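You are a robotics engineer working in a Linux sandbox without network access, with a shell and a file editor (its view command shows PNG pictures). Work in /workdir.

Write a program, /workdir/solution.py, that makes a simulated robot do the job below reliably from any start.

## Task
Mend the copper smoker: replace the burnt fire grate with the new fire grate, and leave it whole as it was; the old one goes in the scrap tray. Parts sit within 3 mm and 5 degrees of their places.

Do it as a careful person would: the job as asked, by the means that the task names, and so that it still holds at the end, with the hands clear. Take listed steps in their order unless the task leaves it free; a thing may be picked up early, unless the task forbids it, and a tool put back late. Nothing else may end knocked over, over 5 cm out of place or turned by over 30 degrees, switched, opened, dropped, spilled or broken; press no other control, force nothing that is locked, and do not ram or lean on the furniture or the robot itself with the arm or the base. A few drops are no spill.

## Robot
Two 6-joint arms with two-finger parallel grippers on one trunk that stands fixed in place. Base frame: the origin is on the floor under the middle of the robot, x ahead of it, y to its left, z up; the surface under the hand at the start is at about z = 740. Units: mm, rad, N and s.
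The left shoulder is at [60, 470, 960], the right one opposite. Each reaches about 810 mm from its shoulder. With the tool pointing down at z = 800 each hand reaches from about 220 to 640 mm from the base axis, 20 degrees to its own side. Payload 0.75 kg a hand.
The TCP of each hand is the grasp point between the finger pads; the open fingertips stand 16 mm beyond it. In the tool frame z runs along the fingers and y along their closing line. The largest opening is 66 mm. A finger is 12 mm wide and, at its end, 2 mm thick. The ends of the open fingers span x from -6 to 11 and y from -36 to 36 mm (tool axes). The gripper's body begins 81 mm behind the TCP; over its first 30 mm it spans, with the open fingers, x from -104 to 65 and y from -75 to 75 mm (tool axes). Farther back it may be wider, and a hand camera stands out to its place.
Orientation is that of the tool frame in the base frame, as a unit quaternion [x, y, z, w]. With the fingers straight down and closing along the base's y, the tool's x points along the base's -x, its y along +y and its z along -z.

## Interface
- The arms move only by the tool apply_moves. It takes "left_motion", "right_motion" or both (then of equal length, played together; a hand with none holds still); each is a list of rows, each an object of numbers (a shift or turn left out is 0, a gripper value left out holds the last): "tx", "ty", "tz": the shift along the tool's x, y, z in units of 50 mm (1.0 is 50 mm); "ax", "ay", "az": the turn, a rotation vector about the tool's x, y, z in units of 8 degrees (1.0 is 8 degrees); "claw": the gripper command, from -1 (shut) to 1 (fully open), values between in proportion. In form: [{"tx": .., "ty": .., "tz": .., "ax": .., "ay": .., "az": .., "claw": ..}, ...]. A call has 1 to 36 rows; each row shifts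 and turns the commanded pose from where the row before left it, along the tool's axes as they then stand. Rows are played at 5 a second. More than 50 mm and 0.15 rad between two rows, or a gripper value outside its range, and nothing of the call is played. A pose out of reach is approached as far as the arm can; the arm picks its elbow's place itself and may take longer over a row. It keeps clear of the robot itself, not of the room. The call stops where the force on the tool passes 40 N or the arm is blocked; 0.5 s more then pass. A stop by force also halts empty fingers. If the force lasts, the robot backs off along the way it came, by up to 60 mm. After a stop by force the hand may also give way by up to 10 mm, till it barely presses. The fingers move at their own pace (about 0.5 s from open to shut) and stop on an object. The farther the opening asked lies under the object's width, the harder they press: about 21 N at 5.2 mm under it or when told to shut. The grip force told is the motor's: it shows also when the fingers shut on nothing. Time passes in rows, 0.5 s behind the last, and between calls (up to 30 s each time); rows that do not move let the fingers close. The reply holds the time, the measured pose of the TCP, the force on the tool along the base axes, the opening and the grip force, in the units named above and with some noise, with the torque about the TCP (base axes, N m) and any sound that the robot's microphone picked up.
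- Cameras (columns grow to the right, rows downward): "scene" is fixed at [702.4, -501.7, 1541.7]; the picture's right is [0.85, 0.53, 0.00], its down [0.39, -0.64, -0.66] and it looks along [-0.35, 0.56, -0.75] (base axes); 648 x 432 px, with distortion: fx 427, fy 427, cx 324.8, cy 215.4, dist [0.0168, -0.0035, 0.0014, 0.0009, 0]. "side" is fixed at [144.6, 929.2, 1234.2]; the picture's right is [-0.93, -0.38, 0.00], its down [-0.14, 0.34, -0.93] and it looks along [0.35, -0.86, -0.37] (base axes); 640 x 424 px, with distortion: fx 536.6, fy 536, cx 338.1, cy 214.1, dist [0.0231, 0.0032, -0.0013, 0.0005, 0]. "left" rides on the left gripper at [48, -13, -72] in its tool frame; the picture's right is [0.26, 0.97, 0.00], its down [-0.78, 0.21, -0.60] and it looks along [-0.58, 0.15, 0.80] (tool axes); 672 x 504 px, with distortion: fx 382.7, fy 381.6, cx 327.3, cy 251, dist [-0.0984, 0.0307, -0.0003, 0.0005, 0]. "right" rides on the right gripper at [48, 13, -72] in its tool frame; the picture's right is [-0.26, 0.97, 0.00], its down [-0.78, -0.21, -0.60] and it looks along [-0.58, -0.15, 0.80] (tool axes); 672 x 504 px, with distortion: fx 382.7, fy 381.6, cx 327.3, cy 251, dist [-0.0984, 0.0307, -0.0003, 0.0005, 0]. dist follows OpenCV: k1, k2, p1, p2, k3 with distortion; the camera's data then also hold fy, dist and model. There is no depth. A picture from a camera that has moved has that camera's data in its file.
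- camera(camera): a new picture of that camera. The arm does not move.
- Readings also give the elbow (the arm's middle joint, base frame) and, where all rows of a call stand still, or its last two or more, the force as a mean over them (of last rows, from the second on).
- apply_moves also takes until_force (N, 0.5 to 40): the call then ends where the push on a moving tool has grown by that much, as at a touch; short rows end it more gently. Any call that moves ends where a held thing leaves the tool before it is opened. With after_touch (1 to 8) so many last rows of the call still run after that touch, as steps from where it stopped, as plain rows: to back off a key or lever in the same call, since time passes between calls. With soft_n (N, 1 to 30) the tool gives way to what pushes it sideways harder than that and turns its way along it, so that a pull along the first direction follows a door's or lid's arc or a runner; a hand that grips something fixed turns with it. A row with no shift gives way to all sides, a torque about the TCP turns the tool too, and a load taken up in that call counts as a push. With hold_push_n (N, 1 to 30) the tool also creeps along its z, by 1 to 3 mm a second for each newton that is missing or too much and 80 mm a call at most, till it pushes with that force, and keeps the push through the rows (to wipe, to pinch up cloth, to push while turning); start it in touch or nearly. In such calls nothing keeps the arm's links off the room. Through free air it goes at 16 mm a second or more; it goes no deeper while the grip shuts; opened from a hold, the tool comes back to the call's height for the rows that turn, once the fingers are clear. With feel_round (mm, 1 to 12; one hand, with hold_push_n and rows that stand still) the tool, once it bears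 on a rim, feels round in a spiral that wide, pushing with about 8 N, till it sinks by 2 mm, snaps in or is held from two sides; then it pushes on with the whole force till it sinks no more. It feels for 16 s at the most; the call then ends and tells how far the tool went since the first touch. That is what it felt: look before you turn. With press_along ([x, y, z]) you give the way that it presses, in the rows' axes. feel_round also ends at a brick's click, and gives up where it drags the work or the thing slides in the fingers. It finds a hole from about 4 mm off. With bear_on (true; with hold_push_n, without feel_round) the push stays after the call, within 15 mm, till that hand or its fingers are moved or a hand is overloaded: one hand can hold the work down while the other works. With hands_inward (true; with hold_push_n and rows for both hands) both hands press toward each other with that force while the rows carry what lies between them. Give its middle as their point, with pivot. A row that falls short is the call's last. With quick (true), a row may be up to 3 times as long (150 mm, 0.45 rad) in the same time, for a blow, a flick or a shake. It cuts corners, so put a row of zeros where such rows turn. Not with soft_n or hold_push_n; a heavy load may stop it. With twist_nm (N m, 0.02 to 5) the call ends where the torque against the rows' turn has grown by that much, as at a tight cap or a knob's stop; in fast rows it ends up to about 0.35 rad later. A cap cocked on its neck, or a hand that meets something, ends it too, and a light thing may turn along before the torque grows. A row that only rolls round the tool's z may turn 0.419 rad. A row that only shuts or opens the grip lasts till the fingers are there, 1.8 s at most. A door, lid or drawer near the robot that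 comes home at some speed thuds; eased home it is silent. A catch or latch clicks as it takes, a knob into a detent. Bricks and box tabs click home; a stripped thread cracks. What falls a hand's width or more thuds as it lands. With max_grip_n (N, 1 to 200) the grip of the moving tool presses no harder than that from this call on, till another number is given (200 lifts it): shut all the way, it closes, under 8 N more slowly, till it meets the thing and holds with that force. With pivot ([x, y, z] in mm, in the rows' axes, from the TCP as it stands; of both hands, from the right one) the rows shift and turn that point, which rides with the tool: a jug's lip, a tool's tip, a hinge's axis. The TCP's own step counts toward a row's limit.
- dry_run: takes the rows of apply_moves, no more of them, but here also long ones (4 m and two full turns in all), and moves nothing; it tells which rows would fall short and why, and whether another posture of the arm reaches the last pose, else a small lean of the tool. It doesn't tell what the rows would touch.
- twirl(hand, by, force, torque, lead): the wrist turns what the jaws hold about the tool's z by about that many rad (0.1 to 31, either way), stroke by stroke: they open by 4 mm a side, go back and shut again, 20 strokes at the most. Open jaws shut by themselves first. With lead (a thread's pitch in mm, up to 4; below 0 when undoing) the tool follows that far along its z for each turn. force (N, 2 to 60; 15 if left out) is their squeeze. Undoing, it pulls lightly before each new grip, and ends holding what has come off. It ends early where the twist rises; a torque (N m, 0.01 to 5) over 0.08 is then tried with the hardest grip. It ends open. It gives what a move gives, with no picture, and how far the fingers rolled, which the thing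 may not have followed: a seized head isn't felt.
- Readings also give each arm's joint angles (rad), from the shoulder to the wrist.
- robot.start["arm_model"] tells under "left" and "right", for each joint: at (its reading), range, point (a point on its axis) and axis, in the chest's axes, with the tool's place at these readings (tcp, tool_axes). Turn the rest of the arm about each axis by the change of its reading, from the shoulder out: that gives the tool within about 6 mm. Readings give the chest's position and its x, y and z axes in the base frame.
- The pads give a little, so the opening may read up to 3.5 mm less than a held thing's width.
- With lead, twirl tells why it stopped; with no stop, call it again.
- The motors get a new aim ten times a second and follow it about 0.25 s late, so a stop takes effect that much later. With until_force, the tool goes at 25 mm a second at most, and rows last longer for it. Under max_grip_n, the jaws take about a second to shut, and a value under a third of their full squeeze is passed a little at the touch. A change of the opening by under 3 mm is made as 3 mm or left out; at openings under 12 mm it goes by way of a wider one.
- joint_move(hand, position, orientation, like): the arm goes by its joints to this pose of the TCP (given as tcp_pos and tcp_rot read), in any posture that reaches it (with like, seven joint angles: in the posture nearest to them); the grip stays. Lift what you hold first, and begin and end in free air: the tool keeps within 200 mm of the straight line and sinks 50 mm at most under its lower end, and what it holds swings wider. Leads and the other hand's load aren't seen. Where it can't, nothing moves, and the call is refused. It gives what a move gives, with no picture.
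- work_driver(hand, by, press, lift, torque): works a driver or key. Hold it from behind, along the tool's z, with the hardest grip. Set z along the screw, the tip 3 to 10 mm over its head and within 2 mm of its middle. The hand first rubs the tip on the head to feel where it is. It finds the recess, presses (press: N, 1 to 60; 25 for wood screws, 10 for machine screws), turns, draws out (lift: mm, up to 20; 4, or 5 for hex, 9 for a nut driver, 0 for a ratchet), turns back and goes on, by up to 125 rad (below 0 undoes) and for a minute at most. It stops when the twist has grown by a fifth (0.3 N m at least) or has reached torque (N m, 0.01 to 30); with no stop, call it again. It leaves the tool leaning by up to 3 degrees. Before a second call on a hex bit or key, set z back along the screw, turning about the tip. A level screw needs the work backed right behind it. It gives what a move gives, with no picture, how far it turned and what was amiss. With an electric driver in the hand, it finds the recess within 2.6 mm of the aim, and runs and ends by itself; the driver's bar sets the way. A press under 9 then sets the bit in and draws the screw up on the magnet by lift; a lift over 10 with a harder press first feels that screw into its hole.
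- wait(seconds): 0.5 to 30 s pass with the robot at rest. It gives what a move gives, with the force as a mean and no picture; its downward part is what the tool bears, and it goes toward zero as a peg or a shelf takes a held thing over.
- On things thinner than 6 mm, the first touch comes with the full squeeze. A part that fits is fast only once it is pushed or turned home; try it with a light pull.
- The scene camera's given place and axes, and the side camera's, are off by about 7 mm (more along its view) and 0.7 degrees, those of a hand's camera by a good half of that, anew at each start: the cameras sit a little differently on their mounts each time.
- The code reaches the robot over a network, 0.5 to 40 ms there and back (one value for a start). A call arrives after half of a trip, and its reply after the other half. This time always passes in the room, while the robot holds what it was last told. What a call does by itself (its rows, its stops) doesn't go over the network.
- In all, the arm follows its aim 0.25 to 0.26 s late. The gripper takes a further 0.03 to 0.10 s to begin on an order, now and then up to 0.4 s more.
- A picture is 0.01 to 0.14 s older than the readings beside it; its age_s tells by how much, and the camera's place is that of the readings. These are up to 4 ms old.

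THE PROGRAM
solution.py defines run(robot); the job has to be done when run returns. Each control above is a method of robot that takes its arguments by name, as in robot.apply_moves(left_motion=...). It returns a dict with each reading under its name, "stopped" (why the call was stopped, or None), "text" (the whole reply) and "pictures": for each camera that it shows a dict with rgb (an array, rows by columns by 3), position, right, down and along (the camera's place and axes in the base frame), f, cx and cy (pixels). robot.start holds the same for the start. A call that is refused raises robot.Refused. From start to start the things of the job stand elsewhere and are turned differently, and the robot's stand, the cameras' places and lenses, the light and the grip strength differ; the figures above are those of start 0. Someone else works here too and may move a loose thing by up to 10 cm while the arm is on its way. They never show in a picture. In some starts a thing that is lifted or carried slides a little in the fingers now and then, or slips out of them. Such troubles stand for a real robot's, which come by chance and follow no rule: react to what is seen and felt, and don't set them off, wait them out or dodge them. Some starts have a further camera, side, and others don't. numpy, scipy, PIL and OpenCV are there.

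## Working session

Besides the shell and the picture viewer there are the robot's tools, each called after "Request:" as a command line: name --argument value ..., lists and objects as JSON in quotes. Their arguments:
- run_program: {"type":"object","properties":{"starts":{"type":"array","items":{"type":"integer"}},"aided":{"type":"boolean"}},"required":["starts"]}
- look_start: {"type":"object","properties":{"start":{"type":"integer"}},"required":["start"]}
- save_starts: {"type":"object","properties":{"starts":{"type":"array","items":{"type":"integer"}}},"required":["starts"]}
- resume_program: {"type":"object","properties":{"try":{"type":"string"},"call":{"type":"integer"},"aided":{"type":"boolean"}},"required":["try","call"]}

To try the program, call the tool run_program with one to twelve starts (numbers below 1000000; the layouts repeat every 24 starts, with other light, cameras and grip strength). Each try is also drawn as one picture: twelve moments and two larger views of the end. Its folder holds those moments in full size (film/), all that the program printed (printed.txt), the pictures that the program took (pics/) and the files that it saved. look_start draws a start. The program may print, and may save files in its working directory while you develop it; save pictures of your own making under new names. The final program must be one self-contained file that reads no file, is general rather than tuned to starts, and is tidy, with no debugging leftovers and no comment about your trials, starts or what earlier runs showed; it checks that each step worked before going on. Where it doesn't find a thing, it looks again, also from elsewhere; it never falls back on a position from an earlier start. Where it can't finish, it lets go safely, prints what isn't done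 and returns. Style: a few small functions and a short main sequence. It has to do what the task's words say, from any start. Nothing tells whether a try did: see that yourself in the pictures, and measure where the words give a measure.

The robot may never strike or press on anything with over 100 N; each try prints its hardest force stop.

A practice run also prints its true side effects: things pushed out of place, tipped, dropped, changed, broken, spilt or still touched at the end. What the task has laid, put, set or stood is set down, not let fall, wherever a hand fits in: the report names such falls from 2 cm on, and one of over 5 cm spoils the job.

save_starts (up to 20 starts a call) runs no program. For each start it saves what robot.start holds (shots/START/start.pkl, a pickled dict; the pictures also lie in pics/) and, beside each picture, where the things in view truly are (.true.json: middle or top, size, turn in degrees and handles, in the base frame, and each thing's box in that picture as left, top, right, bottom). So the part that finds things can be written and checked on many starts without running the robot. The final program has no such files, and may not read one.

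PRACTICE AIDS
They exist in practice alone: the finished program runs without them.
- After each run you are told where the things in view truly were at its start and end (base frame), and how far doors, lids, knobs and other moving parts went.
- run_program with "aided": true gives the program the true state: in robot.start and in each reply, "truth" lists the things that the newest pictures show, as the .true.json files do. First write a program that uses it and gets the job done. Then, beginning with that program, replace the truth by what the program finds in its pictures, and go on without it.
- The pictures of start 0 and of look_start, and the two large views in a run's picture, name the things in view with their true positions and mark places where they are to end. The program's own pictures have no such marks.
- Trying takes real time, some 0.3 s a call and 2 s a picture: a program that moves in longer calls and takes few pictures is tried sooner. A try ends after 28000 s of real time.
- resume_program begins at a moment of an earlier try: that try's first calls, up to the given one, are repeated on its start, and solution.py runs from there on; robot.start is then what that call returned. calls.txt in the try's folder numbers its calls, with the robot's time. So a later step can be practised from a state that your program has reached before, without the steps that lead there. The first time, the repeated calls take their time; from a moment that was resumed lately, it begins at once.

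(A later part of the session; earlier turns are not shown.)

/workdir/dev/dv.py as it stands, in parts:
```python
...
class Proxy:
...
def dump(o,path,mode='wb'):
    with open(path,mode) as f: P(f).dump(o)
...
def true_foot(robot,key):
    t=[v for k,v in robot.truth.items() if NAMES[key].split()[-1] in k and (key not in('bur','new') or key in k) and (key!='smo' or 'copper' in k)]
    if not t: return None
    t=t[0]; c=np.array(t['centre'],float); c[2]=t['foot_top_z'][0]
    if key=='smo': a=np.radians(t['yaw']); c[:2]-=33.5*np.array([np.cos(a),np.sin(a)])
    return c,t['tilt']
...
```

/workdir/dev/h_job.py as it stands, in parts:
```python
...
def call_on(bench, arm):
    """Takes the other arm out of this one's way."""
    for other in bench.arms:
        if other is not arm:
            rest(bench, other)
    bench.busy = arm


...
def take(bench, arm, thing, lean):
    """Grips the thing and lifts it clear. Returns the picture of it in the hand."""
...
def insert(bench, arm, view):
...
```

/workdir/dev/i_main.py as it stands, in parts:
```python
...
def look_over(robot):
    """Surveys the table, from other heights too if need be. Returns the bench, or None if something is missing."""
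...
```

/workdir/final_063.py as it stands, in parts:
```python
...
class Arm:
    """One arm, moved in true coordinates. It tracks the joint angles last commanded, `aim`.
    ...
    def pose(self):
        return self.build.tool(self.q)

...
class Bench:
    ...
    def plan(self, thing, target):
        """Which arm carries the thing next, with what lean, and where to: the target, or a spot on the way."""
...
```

View /workdir/runs/063_start81/film.png

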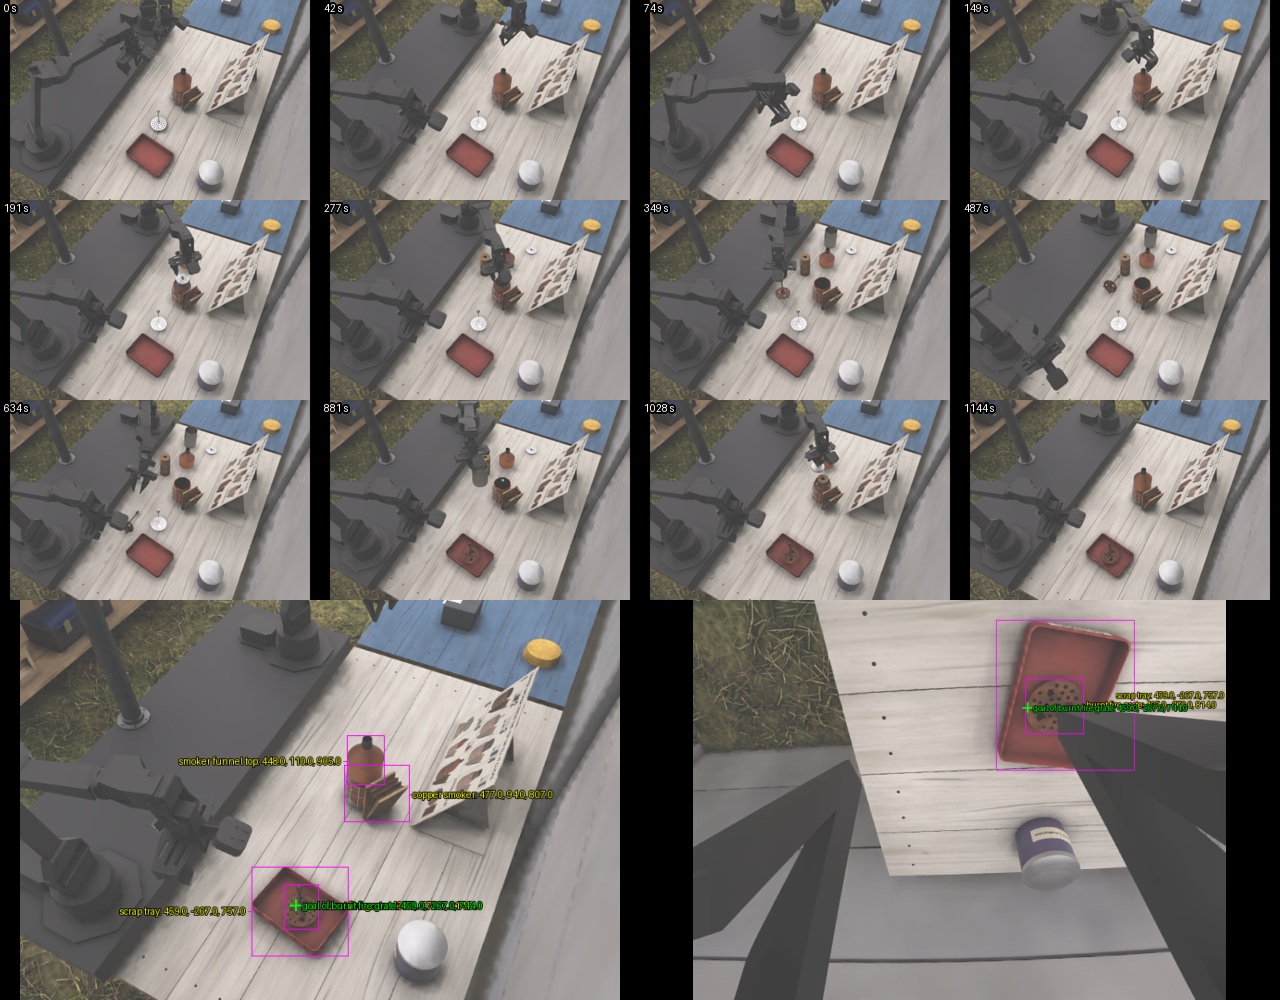

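```bash
cd /workdir && ls runs/063_start81 runs/063_start81/film | head -40 && cat runs/063_start81/printed.txt && grep -n -i "thud\|left the tool\|pop\|snap" runs/063_start81/calls.txt | head; head -5 runs/063_start81/calls.txt | cut -c1-200
```

```text
runs/063_start81:
calls.txt
film
film.png
pics
printed.txt
solution.py

runs/063_start81/film:
00_0s.png
01_42s.png
02_74s.png
03_149s.png
04_191s.png
05_277s.png
06_349s.png
07_487s.png
08_634s.png
09_881s.png
10_1028s.png
11_1144s.png
Mishap: the burnt grate slipped out of the fingers
Mishap: the burnt grate is not where it was
Done: the smoker is whole, with its new grate, and the burnt one is in the tray.
1 0.8 s joint_move
2 1.5 s joint_move
3 5.9 s apply_moves
4 10.1 s apply_moves
5 10.1 s camera
```

Request:
run_program --starts '[83,84,85,86,87,88,89,90]'

```text
start 83: the program ran to its end; ended at 185 s after 76 calls; force stops 2, the hardest at 40 N; side effects: none; picture: runs/064_start83/film.png
truly, at the start (base frame, mm): copper smoker middle [468.0, 89.0, 807.0], turned -23.0 degrees; new fire grate middle [460.0, -55.0, 810.0], turned -13.0 degrees; smoker funnel top middle [437.0, 102.0, 905.0], turned -23.0 degrees; scrap tray top [414.0, -223.0, 744.0], turned -75.0 degrees; scrap tray middle [414.0, -223.0, 757.0], turned -75.0 degrees
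truly, at the end (base frame, mm): copper smoker middle [451.0, 108.0, 807.0], turned -22.0 degrees; new fire grate middle [460.0, -55.0, 810.0], turned -13.0 degrees; fuel cartridge middle [420.0, 120.0, 829.0], turned -22.0 degrees; spark screen middle [420.0, 120.0, 898.0], turned -22.0 degrees; smoker funnel top middle [420.0, 120.0, 905.0], turned -22.0 degrees; scrap tray top [414.0, -223.0, 744.0], turned -75.0 degrees; smoker leaflet middle [589.0, 505.0, 873.0], turned -107.0 degrees; scrap tray middle [414.0, -223.0, 757.0], turned -75.0 degrees
Mishap: the left arm was stopped in row 4 (left hand): the force on the tool passed its limit at 40 N (the readings are from after the stop)
Mishap: the left arm cannot reach [ 427.  102. 1037.]
Mishap: the left arm cannot reach [ 428.  100. 1029.]
Mishap: the left arm cannot reach [ 428.  100. 1029.]
Mishap: the left arm cannot reach [ 428.  100. 1029.]
Mishap: the left arm cannot reach [ 428.  100. 1029.]
Mishap: the left arm cannot reach [ 428.  100. 1029.]
Mishap: the left arm cannot reach [ 428.  100. 1029.]
Mishap: the left arm cannot reach [ 428.  100. 1029.]
Mishap: the left arm cannot reach [ 428.  100. 1029.]
Mishap: the left arm cannot reach [ 428.  100. 1029.]
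Mishap: the left arm cannot reach [ 428.  100. 1029.]
Mishap: the left arm cannot reach [ 428.  100. 1029.]
Mishap: the left arm cannot reach [ 428.  100. 1029.]
Mishap: the left arm cannot reach [ 428.  100. 1029.]
Mishap: the left arm cannot reach [ 428.  100. 1029.]
Mishap: the left arm cannot reach [ 428.  100. 1029.]
Mishap: the left arm cannot reach [ 428.  100. 1029.]
Mishap: the left arm cannot reach [ 428.  100. 1029.]
Mishap: the left arm cannot reach [ 428.  100. 1029.]
Mishap: the left arm cannot reach [ 428.  100. 1029.]
Mishap: the left arm cannot reach [ 428.  100. 1029.]
Mishap: the left arm cannot reach [ 428.  100. 1029.]
Mishap: the left arm cannot reach [ 428.  100. 1029.]
Mishap: the left arm cannot reach [ 428.  100. 1029.]
Mishap: the left arm cannot reach [ 428.  100. 1029.]
Mishap: the left arm cannot reach [ 428.  100. 1029.]
Mishap: the left arm cannot reach [ 428.  100. 1029.]
Mishap: the left arm cannot reach [ 428.  100. 1029.]
Mishap: the left arm cannot reach [ 428.  100. 1029.]
Mishap: the left arm cannot reach [ 428.  100. 1029.]
Mishap: the left arm cannot reach [ 428.  100. 1029.]
Mishap: the left arm cannot reach [ 428.  100. 1029.]
Mishap: the left arm cannot reach [ 428.  100. 1029.]
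Mishap: the left arm was stopped in row 4 (left hand): the force on the tool passed its limit at 40 N (the readings are from after the stop)
Not done: the burnt grate is not in place in the tray; the new grate is not in place in the smoker; the funnel top is not in place in the smoker.

start 84: the program ran to its end; ended at 758 s after 393 calls; force stops 0; side effects: none; picture: runs/064_start84/film.png
truly, at the start (base frame, mm): copper smoker middle [445.0, 57.0, 807.0], turned -49.0 degrees; new fire grate middle [615.0, 24.0, 810.0], turned 158.0 degrees; smoker funnel top middle [423.0, 82.0, 905.0], turned -49.0 degrees; scrap tray top [510.0, -170.0, 744.0], turned -114.0 degrees; scrap tray middle [510.0, -170.0, 757.0], turned -114.0 degrees
truly, at the end (base frame, mm): copper smoker middle [440.0, 62.0, 807.0], turned -52.0 degrees; new fire grate middle [420.0, 89.0, 814.0], turned 163.0 degrees; fuel cartridge middle [420.0, 89.0, 829.0], turned -48.0 degrees; spark screen middle [420.0, 88.0, 898.0], turned -49.0 degrees; smoker funnel top middle [420.0, 88.0, 905.0], turned -49.0 degrees; burnt fire grate middle [515.0, -171.0, 814.0], turned -86.0 degrees; scrap tray top [510.0, -170.0, 744.0], turned -114.0 degrees
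Done: the smoker is whole, with its new grate, and the burnt one is in the tray.

start 85: the program ran to its end; ended at 723 s after 377 calls; force stops 0; side effects: none; picture: runs/064_start85/film.png
truly, at the start (base frame, mm): copper smoker middle [369.0, 215.0, 807.0], turned -23.0 degrees; new fire grate middle [359.0, -7.0, 810.0], turned 26.0 degrees; fuel cartridge middle [338.0, 228.0, 829.0], turned -23.0 degrees; spark screen middle [338.0, 228.0, 898.0], turned -23.0 degrees; smoker funnel top middle [338.0, 228.0, 905.0], turned -23.0 degrees; scrap tray top [477.0, -265.0, 744.0], turned -106.0 degrees; scrap tray middle [477.0, -265.0, 757.0], turned -106.0 degrees
truly, at the end (base frame, mm): copper smoker middle [369.0, 216.0, 807.0], turned -23.0 degrees; new fire grate middle [338.0, 229.0, 814.0], turned 39.0 degrees; fuel cartridge middle [339.0, 230.0, 829.0], turned -25.0 degrees; spark screen middle [339.0, 229.0, 898.0], turned -26.0 degrees; smoker funnel top middle [338.0, 229.0, 905.0], turned -21.0 degrees; burnt fire grate middle [481.0, -268.0, 814.0], turned -90.0 degrees; scrap tray top [477.0, -265.0, 744.0], turned -106.0 degrees; scrap tray middle [477.0, -265.0, 757.0], turned -106.0 degrees; smoker leaflet middle [686.0, 265.0, 873.0], turned -81.0 degrees
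Mishap: the burnt grate has been moved
Done: the smoker is whole, with its new grate, and the burnt one is in the tray.

start 86: the program ran to its end; ended at 732 s after 383 calls; force stops 0; side effects: none; picture: runs/064_start86/film.png
truly, at the start (base frame, mm): copper smoker middle [442.0, 125.0, 807.0], turned 25.0 degrees; new fire grate middle [391.0, -102.0, 810.0], turned 66.0 degrees; smoker funnel top middle [412.0, 110.0, 905.0], turned 25.0 degrees; scrap tray top [496.0, -254.0, 744.0], turned -86.0 degrees; scrap tray middle [496.0, -254.0, 757.0], turned -86.0 degrees
truly, at the end (base frame, mm): copper smoker middle [442.0, 125.0, 807.0], turned 25.0 degrees; new fire grate middle [412.0, 110.0, 814.0], turned 107.0 degrees; fuel cartridge middle [412.0, 110.0, 829.0], turned 26.0 degrees; spark screen middle [410.0, 110.0, 898.0], turned 26.0 degrees; smoker funnel top middle [411.0, 110.0, 905.0], turned 25.0 degrees; burnt fire grate middle [499.0, -252.0, 814.0], turned -36.0 degrees; scrap tray top [496.0, -254.0, 744.0], turned -86.0 degrees; scrap tray middle [496.0, -254.0, 757.0], turned -86.0 degrees; smoker leaflet middle [690.0, 435.0, 873.0], turned -89.0 degrees
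Done: the smoker is whole, with its new grate, and the burnt one is in the tray.

start 87: the program ran to its end; ended at 871 s after 496 calls; force stops 0; side effects: none; picture: runs/064_start87/film.png
truly, at the start (base frame, mm): copper smoker middle [428.0, 56.0, 807.0], turned 15.0 degrees; new fire grate middle [534.0, -170.0, 810.0], turned 17.0 degrees; smoker funnel top middle [396.0, 48.0, 905.0], turned 15.0 degrees; scrap tray top [446.0, -405.0, 744.0], turned -93.0 degrees; scrap tray middle [446.0, -405.0, 757.0], turned -93.0 degrees; smoker leaflet middle [681.0, 301.0, 873.0], turned -81.0 degrees
truly, at the end (base frame, mm): copper smoker middle [419.0, 66.0, 807.0], turned 17.0 degrees; new fire grate middle [387.0, 57.0, 814.0], turned 67.0 degrees; fuel cartridge middle [389.0, 55.0, 829.0], turned 18.0 degrees; spark screen middle [388.0, 57.0, 898.0], turned 19.0 degrees; smoker funnel top middle [387.0, 56.0, 905.0], turned 16.0 degrees; burnt fire grate middle [449.0, -407.0, 814.0], turned -57.0 degrees; scrap tray top [446.0, -405.0, 744.0], turned -93.0 degrees; scrap tray middle [446.0, -405.0, 757.0], turned -93.0 degrees; smoker leaflet middle [681.0, 301.0, 873.0], turned -81.0 degrees
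Done: the smoker is whole, with its new grate, and the burnt one is in the tray.

start 88: the program ran to its end; ended at 866 s after 484 calls; force stops 0; side effects: none; picture: runs/064_start88/film.png
truly, at the start (base frame, mm): copper smoker middle [454.0, 116.0, 807.0], turned -16.0 degrees; new fire grate middle [573.0, -72.0, 810.0], turned -171.0 degrees; smoker funnel top middle [422.0, 125.0, 905.0], turned -16.0 degrees; scrap tray top [422.0, -335.0, 744.0], turned -62.0 degrees; scrap tray middle [422.0, -335.0, 757.0], turned -62.0 degrees
truly, at the end (base frame, mm): copper smoker middle [452.0, 116.0, 807.0], turned -15.0 degrees; new fire grate middle [418.0, 124.0, 814.0], turned -133.0 degrees; fuel cartridge middle [419.0, 124.0, 829.0], turned -16.0 degrees; spark screen middle [419.0, 124.0, 898.0], turned -46.0 degrees; smoker funnel top middle [420.0, 124.0, 905.0], turned -15.0 degrees; burnt fire grate middle [423.0, -335.0, 814.0], turned -75.0 degrees; scrap tray top [422.0, -335.0, 744.0], turned -62.0 degrees; scrap tray middle [422.0, -335.0, 757.0], turned -62.0 degrees
Mishap: the spark screen is no longer under the hand
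Mishap: the spark screen has been moved
Done: the smoker is whole, with its new grate, and the burnt one is in the tray.

start 89: the program ran to its end; ended at 771 s after 440 calls; force stops 0; side effects: none; picture: runs/064_start89/film.png
truly, at the start (base frame, mm): copper smoker middle [372.0, 154.0, 807.0], turned -5.0 degrees; new fire grate middle [252.0, -3.0, 810.0], turned 174.0 degrees; smoker funnel top middle [339.0, 157.0, 905.0], turned -5.0 degrees; scrap tray top [387.0, -143.0, 744.0], turned -94.0 degrees; scrap tray middle [387.0, -143.0, 757.0], turned -94.0 degrees; smoker leaflet middle [527.0, 553.0, 873.0], turned -100.0 degrees
truly, at the end (base frame, mm): copper smoker middle [371.0, 156.0, 807.0], turned -5.0 degrees; new fire grate middle [337.0, 158.0, 814.0], turned -166.0 degrees; fuel cartridge middle [338.0, 160.0, 829.0], turned -3.0 degrees; spark screen middle [339.0, 159.0, 898.0], turned -13.0 degrees; smoker funnel top middle [338.0, 159.0, 905.0], turned -2.0 degrees; burnt fire grate middle [386.0, -142.0, 814.0], turned -25.0 degrees; scrap tray top [387.0, -143.0, 744.0], turned -94.0 degrees; smoker leaflet middle [527.0, 553.0, 873.0], turned -100.0 degrees; scrap tray middle [387.0, -143.0, 757.0], turned -94.0 degrees
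Mishap: the spark screen is no longer under the hand
Mishap: the spark screen has been moved
Done: the smoker is whole, with its new grate, and the burnt one is in the tray.

start 90: the program ran to its end; ended at 862 s after 371 calls; force stops 9, the hardest at 69 N; side effects: none; picture: runs/064_start90/film.png
truly, at the start (base frame, mm): copper smoker middle [444.0, 216.0, 807.0], turned -26.0 degrees; new fire grate middle [597.0, 40.0, 810.0], turned 45.0 degrees; smoker funnel top middle [413.0, 230.0, 905.0], turned -26.0 degrees; scrap tray top [411.0, -15.0, 744.0], turned -169.0 degrees; scrap tray middle [411.0, -15.0, 757.0], turned -169.0 degrees
truly, at the end (base frame, mm): copper smoker middle [375.0, 566.0, 807.0], turned 146.0 degrees; new fire grate middle [597.0, 40.0, 810.0], turned 45.0 degrees; smoker funnel top middle [403.0, 547.0, 905.0], turned 145.0 degrees; scrap tray top [411.0, -15.0, 744.0], turned -169.0 degrees
Mishap: the left arm was stopped in row 9 (left hand): the force on the tool passed its limit at 69 N (the readings are from after the stop)
Mishap: the left arm was stopped in row 4 (left hand): the force on the tool passed its limit at 69 N (the readings are from after the stop)
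Mishap: the left arm was stopped in row 4 (left hand): the force on the tool passed its limit at 66 N (the readings are from after the stop)
Mishap: the left arm was stopped in row 4 (left hand): the force on the tool passed its limit at 56 N (the readings are from after the stop)
Mishap: the left arm was stopped in row 4 (left hand): the force on the tool passed its limit at 55 N (the readings are from after the stop)
Mishap: the left arm was stopped in row 5 (left hand): the force on the tool passed its limit at 62 N (the readings are from after the stop)
Mishap: the left arm was stopped in row 5 (left hand): the force on the tool passed its limit at 56 N (the readings are from after the stop)
Mishap: the left arm was stopped in row 5 (left hand): the force on the tool passed its limit at 47 N (the readings are from after the stop)
Mishap: the funnel top slipped out of the fingers
Mishap: the funnel top is not where it was
Mishap: the funnel top is nowhere to be seen
Mishap: the left arm cannot reach [ 279.  251. 1155.]
Mishap: the funnel top is nowhere to be seen
Mishap: the funnel top is nowhere to be seen
Mishap: the left arm cannot reach [ 279.  251. 1155.]
Mishap: the funnel top is nowhere to be seen
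Not done: the burnt grate is not in place in the tray; the new grate is not in place in the smoker; the funnel top is not in place in the smoker.
```

View /workdir/runs/064_start83/film.png

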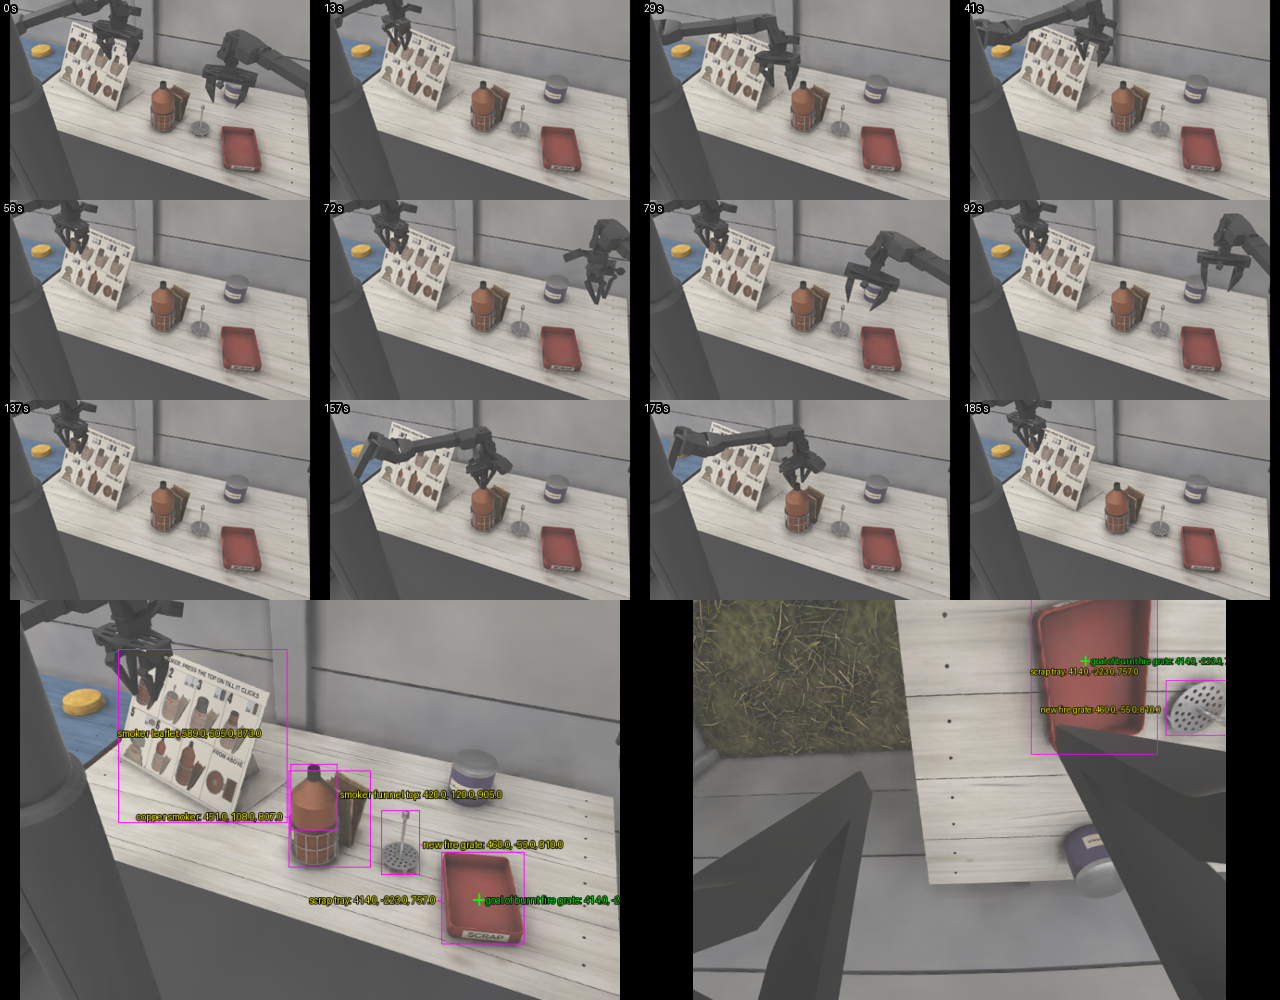

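View /workdir/runs/064_start90/film.png

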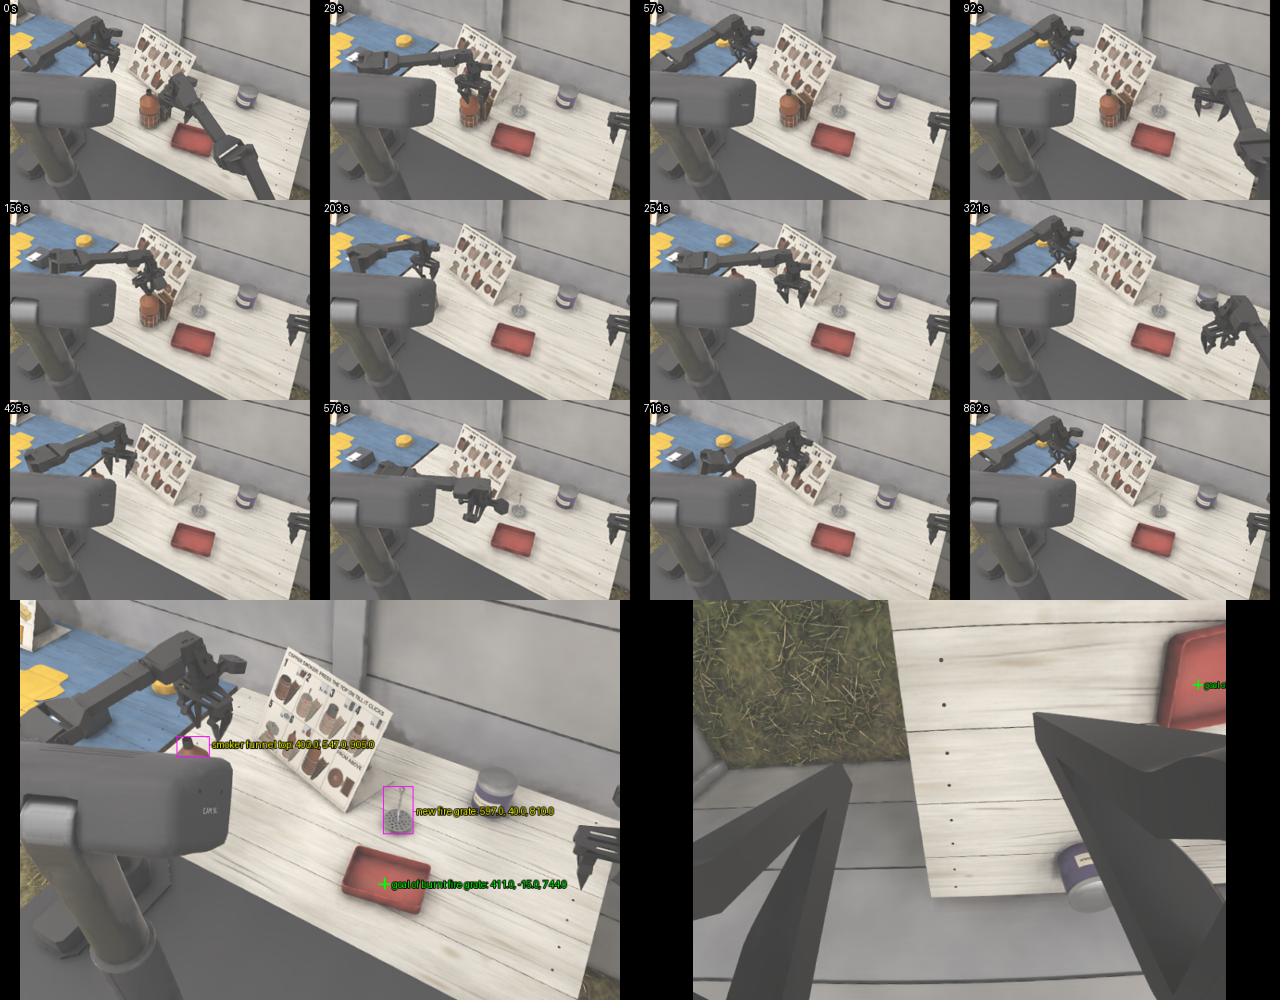

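```bash
cd /workdir; sed -n 50,80p runs/064_start83/calls.txt | tr '\n' ';'; echo; sed -n 50,130p runs/064_start90/calls.txt | tr '\n' ';'; ls runs/064_start83/pics | tail; cat dev/sol_run.py; cat dev/xl.py
```

```text
50 99.0 s camera;51 103.5 s apply_moves;52 103.5 s camera;53 137.1 s apply_moves;54 142.2 s apply_moves;55 142.3 s camera;56 147.3 s apply_moves;57 147.4 s camera;58 149.0 s apply_moves;59 151.3 s apply_moves;60 152.3 s apply_moves;61 153.2 s apply_moves;62 154.1 s apply_moves;63 155.0 s apply_moves;64 156.6 s apply_moves;65 157.7 s apply_moves;66 159.8 s apply_moves;67 163.3 s apply_moves;68 163.4 s camera;69 165.4 s apply_moves;70 167.5 s apply_moves;71 168.9 s apply_moves;72 172.6 s apply_moves;73 173.6 s apply_moves;74 175.1 s apply_moves;75 177.2 s apply_moves;76 184.8 s apply_moves;
50 99.2 s camera;51 103.8 s apply_moves;52 103.8 s camera;53 137.1 s apply_moves;54 140.9 s apply_moves;55 140.9 s camera;56 146.8 s apply_moves;57 146.8 s camera;58 148.5 s apply_moves;59 150.9 s apply_moves;60 151.8 s apply_moves;61 152.7 s apply_moves;62 153.6 s apply_moves;63 154.5 s apply_moves;64 156.0 s apply_moves;65 157.1 s apply_moves;66 159.2 s apply_moves;67 162.6 s apply_moves;68 162.6 s camera;69 170.7 s apply_moves;70 173.0 s apply_moves;71 173.7 s joint_move;72 173.8 s camera;73 175.3 s apply_moves;74 176.0 s joint_move;75 176.0 s camera;76 177.6 s apply_moves;77 178.3 s joint_move;78 178.3 s camera;79 180.1 s apply_moves;80 180.8 s joint_move;81 180.8 s camera;82 182.5 s apply_moves;83 183.2 s joint_move;84 183.2 s camera;85 185.0 s apply_moves;86 185.7 s joint_move;87 185.7 s camera;88 187.6 s apply_moves;89 188.3 s joint_move;90 188.3 s camera;91 190.2 s apply_moves;92 190.9 s joint_move;93 190.9 s camera;94 193.1 s apply_moves;95 194.6 s apply_moves;96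 196.7 s apply_moves;97 198.0 s apply_moves;98 198.7 s joint_move;99 202.7 s apply_moves;100 202.7 s camera;101 206.1 s apply_moves;102 206.1 s camera;103 209.7 s apply_moves;104 209.7 s camera;105 214.3 s apply_moves;106 214.3 s camera;107 217.6 s apply_moves;108 217.6 s camera;109 221.2 s apply_moves;110 221.2 s camera;111 224.5 s apply_moves;112 224.5 s camera;113 226.7 s apply_moves;114 227.4 s joint_move;115 231.3 s apply_moves;116 234.7 s apply_moves;117 234.7 s camera;118 238.2 s apply_moves;119 238.2 s camera;120 241.2 s apply_moves;121 241.2 s camera;122 247.1 s apply_moves;123 247.1 s camera;124 251.0 s apply_moves;125 251.1 s camera;126 254.0 s apply_moves;127 254.0 s camera;128 259.1 s apply_moves;129 259.1 s camera;130 261.7 s apply_moves;064_right.json
064_right.png
066_right.json
066_right.png
070_left.json
070_left.png
073_left.json
073_left.png
085_left.json
085_left.png
import sys; sys.path.insert(0,'/workdir/dev')
import i_main, d_arm
from dv import *
import traceback
def run(robot):
    robot=Proxy(robot); survey=i_main.survey
    def logged(*a):
        r=survey(*a); dump((*r,robot.truth),'survey2.pkl'); return r
    i_main.survey=logged
    try: i_main.run(robot)
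    except Exception: print(traceback.format_exc()[-500:])
    dump(d_arm.LOG,'LOG.pkl')
"""experiments with lying parts"""
from i_main import *
from dv import *
def upgrade(b):
    if np.ndim(b.bellows)==0: b.bellows=frame(b.body.place,turn(UP*b.bellows))
    th=make_things()
    for x,y in zip(th,b.things): x.pose,x.site,x.tries=y.pose,y.site,y.tries
    b.things=th; b.body,b.old,b.new,*b.layers=th
    b.misses=getattr(b,'misses',0); b.searches=getattr(b,'searches',0)
    return b
def go_on(robot,path,first=True,steps=None):
    import traceback,h_job
    robot,(b,_)=resume(robot,path); upgrade(b)
    for a in b.arms: a.robot=robot; a.note(robot.start)
    try:
        if first:
            for t in b.things:
                if t.site is None: t.site='lost'
            recover(b,False)
        if steps:
            for _ in range(steps):
                step=b.next_step(); dv.step(b); stand_up(b,step[0]) if step[1]=='upright' else carry_on(b,*step)
        else: mend(b); clear_hands(b); report(b)
    except Exception: print(traceback.format_exc()[-700:])
def scan(b):
    V=[]
    for arm,other in (b.arms,b.arms[::-1]):
        rest(b,other); rest(b,arm)
        for place in SURVEY:
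            arm.go(arm.around(*place),step=30,rest=2); V.append(arm.look())
    rest(b,arm)
    return V
def topple(b,thing,place,yaw,arm):
    for a in b.arms:
        if a is not arm: rest(b,a)
    b.busy=arm; place=np.r_[place,TABLE]
    take(b,arm,thing,b.lean(arm,thing,[thing.place,place],EASES[1]))
    d=np.array([np.cos(yaw),np.sin(yaw),0]); edge=place+d*thing.radius+UP*3
    for ang in (1.0,0.9,0.8):
      for h in arm.bearing(place)+np.radians([0,30,-30,60,-60,90,-90,130,-130]):
        p=hand_for(arm.hold,place,h,TABLE+3)
        arc=[frame(edge,turn(np.cross(UP,d)*a))@frame(-edge)@p for a in np.linspace(0,ang,5)]
        if all(arm.reaches(x) for x in arc) and carry(arc[-1],hand_hull(arm))[:,2].min()>TABLE+10: break
      else: continue
      break
    else: print('no way'); return set_down(b,arm,place)
    travel(b,arm,shifted(p,UP*45),step=18); arm.go(p,step=8); arm.go(*arc[1:],step=12); print('hold before',arm.width)
    arm.load=None; arm.grip(66 if not thing.grip.aside else 40)
    arm.go(shifted(arm.pose,-arm.pose[:3,2]*35),shifted(arm.pose,-arm.pose[:3,2]*35+UP*90),step=15,free=False); arm.anchor()
    thing.site='lost'; thing.pose=frame(place+d*100)
    rest(b,arm)
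```

```bash
cd /workdir && ls runs/064_start90/pics | grep png | sed -n 26,40p | tr '\n' ' '; cat mont.py | head -20; python3 mont.py v/a.png 3 500 runs/064_start83/pics/073_left.png runs/064_start83/pics/085_left.png runs/064_start83/film/10_175s.png $(ls runs/064_start90/pics/*left.png | sed -n 15,17p); cat dev/dv.py
```

```text
061_right.png 064_right.png 066_right.png 070_left.png 073_left.png 085_left.png 090_left.png 093_left.png 096_left.png 100_left.png 103_left.png 106_left.png 109_left.png 113_left.png 121_left.png import sys, numpy as np
from PIL import Image, ImageDraw
def mont(files, out, cols=3, w=640, labels=None):
    ims=[Image.open(f).convert('RGB') if isinstance(f,str) else Image.fromarray(f) for f in files]
    h=int(w*0.75)
    rows=(len(ims)+cols-1)//cols
    M=Image.new('RGB',(cols*w,rows*h))
    d=ImageDraw.Draw(M)
    for i,im in enumerate(ims):
        s=min(w/im.width,h/im.height)
        im=im.resize((int(im.width*s),int(im.height*s)),Image.LANCZOS)
        M.paste(im,((i%cols)*w,(i//cols)*h))
        lab=labels[i] if labels else (files[i] if isinstance(files[i],str) else str(i))
        d.text(((i%cols)*w+3,(i//cols)*h+3),str(lab)[-40:],fill=(255,255,0))
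    M.save(out)
if __name__=='__main__':
    mont(sys.argv[4:],sys.argv[1],int(sys.argv[2]),int(sys.argv[3]))
"""dev harness: counting/logging robot proxy, checkpoints"""
import pickle, os, time, sys
import numpy as np
np.set_printoptions(suppress=True,linewidth=200,precision=2)
class Proxy:
    def __init__(s,robot,n=0):
        s.r=robot; s.n=n; s.start=robot.start; s.Refused=robot.Refused; s.truth={}; s.upd(robot.start); s.last=None
    def upd(s,r):
        for t in r.get('truth') or []:
            if 'centre' in t: s.truth[t['name']]=t
    def __getattr__(s,name):
        f=getattr(s.r,name)
        def g(**k):
            r=f(**k)
            if name!='dry_run': s.n+=1
            s.upd(r); s.last=r
            extra={a:b for a,b in r.items() if not a.startswith(('left','right','chest','text','clock','pictures','truth','stopped','taken','stops so far'))}
            if r.get('stopped') or set(extra)-{'heard'} or extra.get('heard') not in (None,'pop','snap') or 'short' in r['text']: print('  !!',s.n,r.get('stopped'),extra,[l for l in r['text'].split('\n') if 'short' in l])
            return r
        return g
class P(pickle.Pickler):
    def persistent_id(s,o): return 'robot' if isinstance(o,Proxy) else None
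import b_see,cv2,glob
def _get(v):
    d={**v.__dict__,'free':np.packbits(v.free>.5),'codes':None}
    if 'file' in d: d['rgb']=None
    return d
def _set(v,d):
    v.__dict__.update(d); v.__dict__.pop('slopes',None)
    if v.rgb is None: v.rgb=np.ascontiguousarray(cv2.imread(v.file)[...,::-1])
    v.free=np.float32(v.free if v.free.ndim==2 else np.unpackbits(v.free)[:v.rgb[...,0].size].reshape(v.rgb.shape[:2]))
def _copy(v):
    c=object.__new__(b_see.View); c.__dict__.update(v.__dict__); return c
b_see.View.__getstate__,b_see.View.__setstate__,b_see.View.__copy__=_get,_set,_copy
def dump(o,path,mode='wb'):
    with open(path,mode) as f: P(f).dump(o)
def loads(path,robot=None):
    with open(path,'rb') as f:
        while f.peek(1):
            u=pickle.Unpickler(f); u.persistent_load=lambda i:robot; yield u.load()
def load(path,robot=None): return next(loads(path,robot))
def checkpoint(robot,state):
    dump((robot.n,robot.truth,state),f'ck{robot.n}.pkl'); print('CHECKPOINT',os.getcwd(),robot.n)
def resume(robot,path):
    robot=Proxy(robot); robot.n,robot.truth,state=load(path,robot); return robot,state
def st(arm,tag='',goal=None):
    from a_kin import gap,turn_of
    p=arm.pose
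    print(arm.robot.n,tag,arm.side,p[:3,3].round(1),'' if goal is None else gap(p,goal)*[1,1,1,57.3,57.3,57.3],'F',arm.force,'w',arm.width,arm.reply[arm.side+'_grasp_force'],'t',arm.reply['clock'])
NAMES={'bur':'burnt fire grate','new':'new fire grate','lin':'fire liner','fue':'fuel cartridge','spa':'spark screen','fun':'smoker funnel top','smo':'copper smoker'}
LINES=[]
def true_foot(robot,key):
    t=[v for k,v in robot.truth.items() if NAMES[key].split()[-1] in k and (key not in('bur','new') or key in k) and (key!='smo' or 'copper' in k)]
    if not t: return None
    t=t[0]; c=np.array(t['centre'],float); c[2]=t['foot_top_z'][0]
    if key=='smo': a=np.radians(t['yaw']); c[:2]-=33.5*np.array([np.cos(a),np.sin(a)])
    return c,t['tilt']
FITS=[]
def say(tag,thing,pose=None,share=None,ref=None,arm=None,views=None,others=()):
    import copy
    if views:
        for v in views:
            if not hasattr(v,'file') and os.path.isdir('pics'):
                name=os.path.abspath(max(glob.glob('pics/*.png'),key=lambda s:int(s[5:].split('_')[0])))
                im=cv2.imread(name)
                if im is not None and np.array_equal(im[...,::-1],v.rgb): v.file=name
        dump((tag,thing,pose,share,list(views),list(others),len(LINES)+1),'FITS.pkl','ab')
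    k=thing.name[:3]; s=f'{tag} {k}'
    f=lambda v:' '.join(f'{x:.1f}' for x in v)
    if pose is not None:
        ref=thing.pose if ref is None else ref
        s+=f' @{f(pose[:3,3])} d({f(pose[:3,3]-ref[:3,3])}) t({f(np.degrees(pose[:2,2]))}) {share:.2f}'
    if arm is not None:
        s+=f' F({f(arm.force)}) n{arm.robot.n} {arm.heard}'
        if tag[:5] in('TRUTH','FOUND') and hasattr(arm.robot,'truth'): s+=' true '+' body '.join(str(None) if t is None else f'{f(t[0])} t{t[1]}' for t in (true_foot(arm.robot,k),true_foot(arm.robot,'smo')))+f' me {f(thing.place)}'
    LINES.append(s)
    with open('log.txt','a') as o: o.write(s+'\n')
def step(b):
    r=b.arms[0].robot
    if hasattr(r,'truth'): dump((r.n,r.truth,(b,0)),f'ck{r.n}.pkl'); say(f'CK {r.n}',b.body)
```

View /workdir/v/a.png

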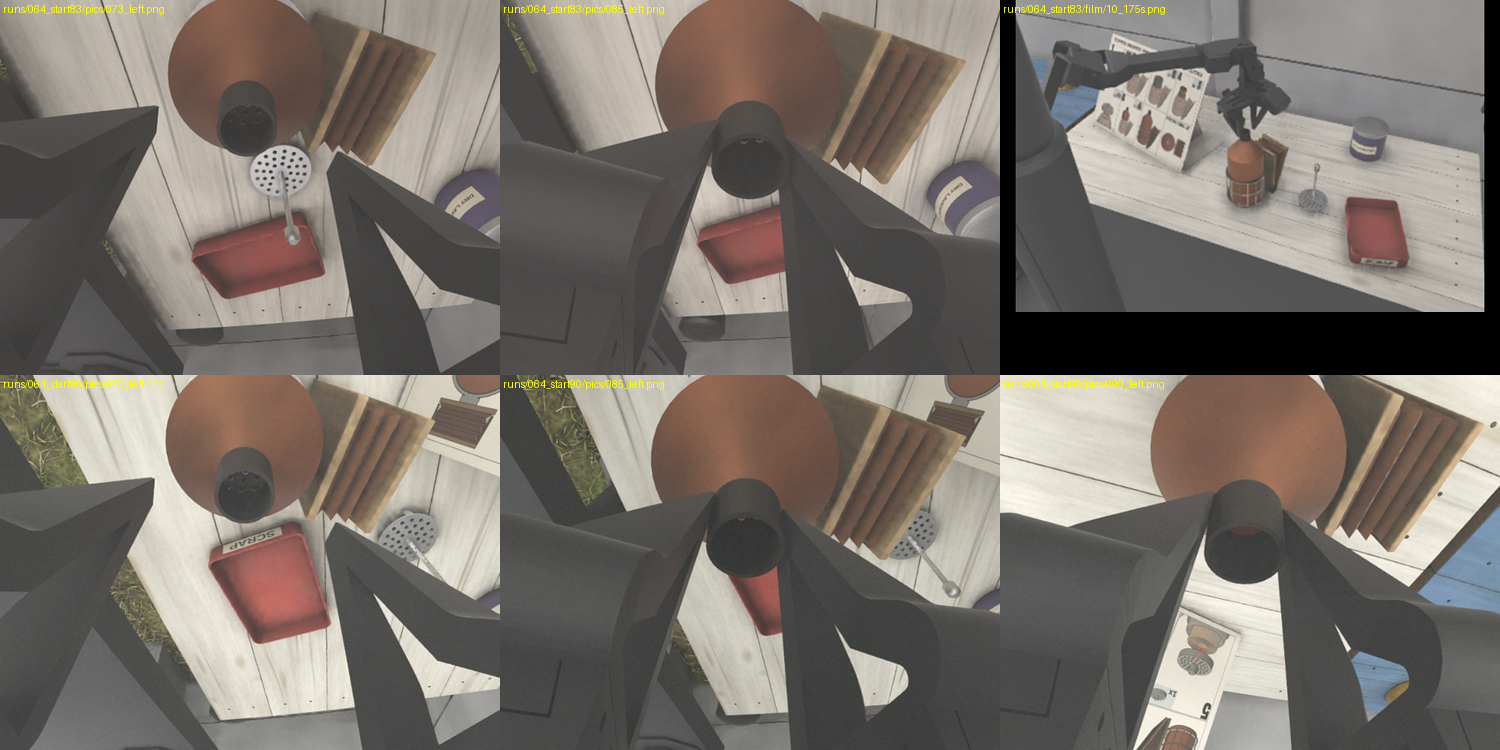

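```bash
cd /workdir
cat > solution.py <<'E'
import sys; sys.path.insert(0,'/workdir/dev')
from i_main import *
from dv import *
import h_job, d_arm, traceback
def run(robot):
    robot=Proxy(robot)
    b=look_over(robot); top=b.layers[-1]
    note=Arm.note
    def logged(self,reply):
        note(self,reply)
        t=[x for x in (true_foot(robot,'fun'),true_foot(robot,'smo')) if x]
        print(robot.n,self.pose[:3,3].round(1),'F',self.force.round(1),'w',self.width,reply.get('heard'),'lag',np.degrees(self.aim-self.q).round(1) if 0 else '')
    Arm.note=logged
    close=h_job.close_on
    def c2(arm,thing,grip,*way):
        dump((robot.n,robot.truth,(b,way)),f'ck{robot.n}.pkl'); print('CK',robot.n,'goal',way[-1][:3,3].round(1)); close(arm,thing,grip,*way)
    h_job.close_on=c2
    arm,lean,place=b.plan(top,'table'); call_on(b,arm)
    try: take(b,arm,top,lean)
    except Exception: print(traceback.format_exc()[-500:])
E
```

```text
(no output)
```

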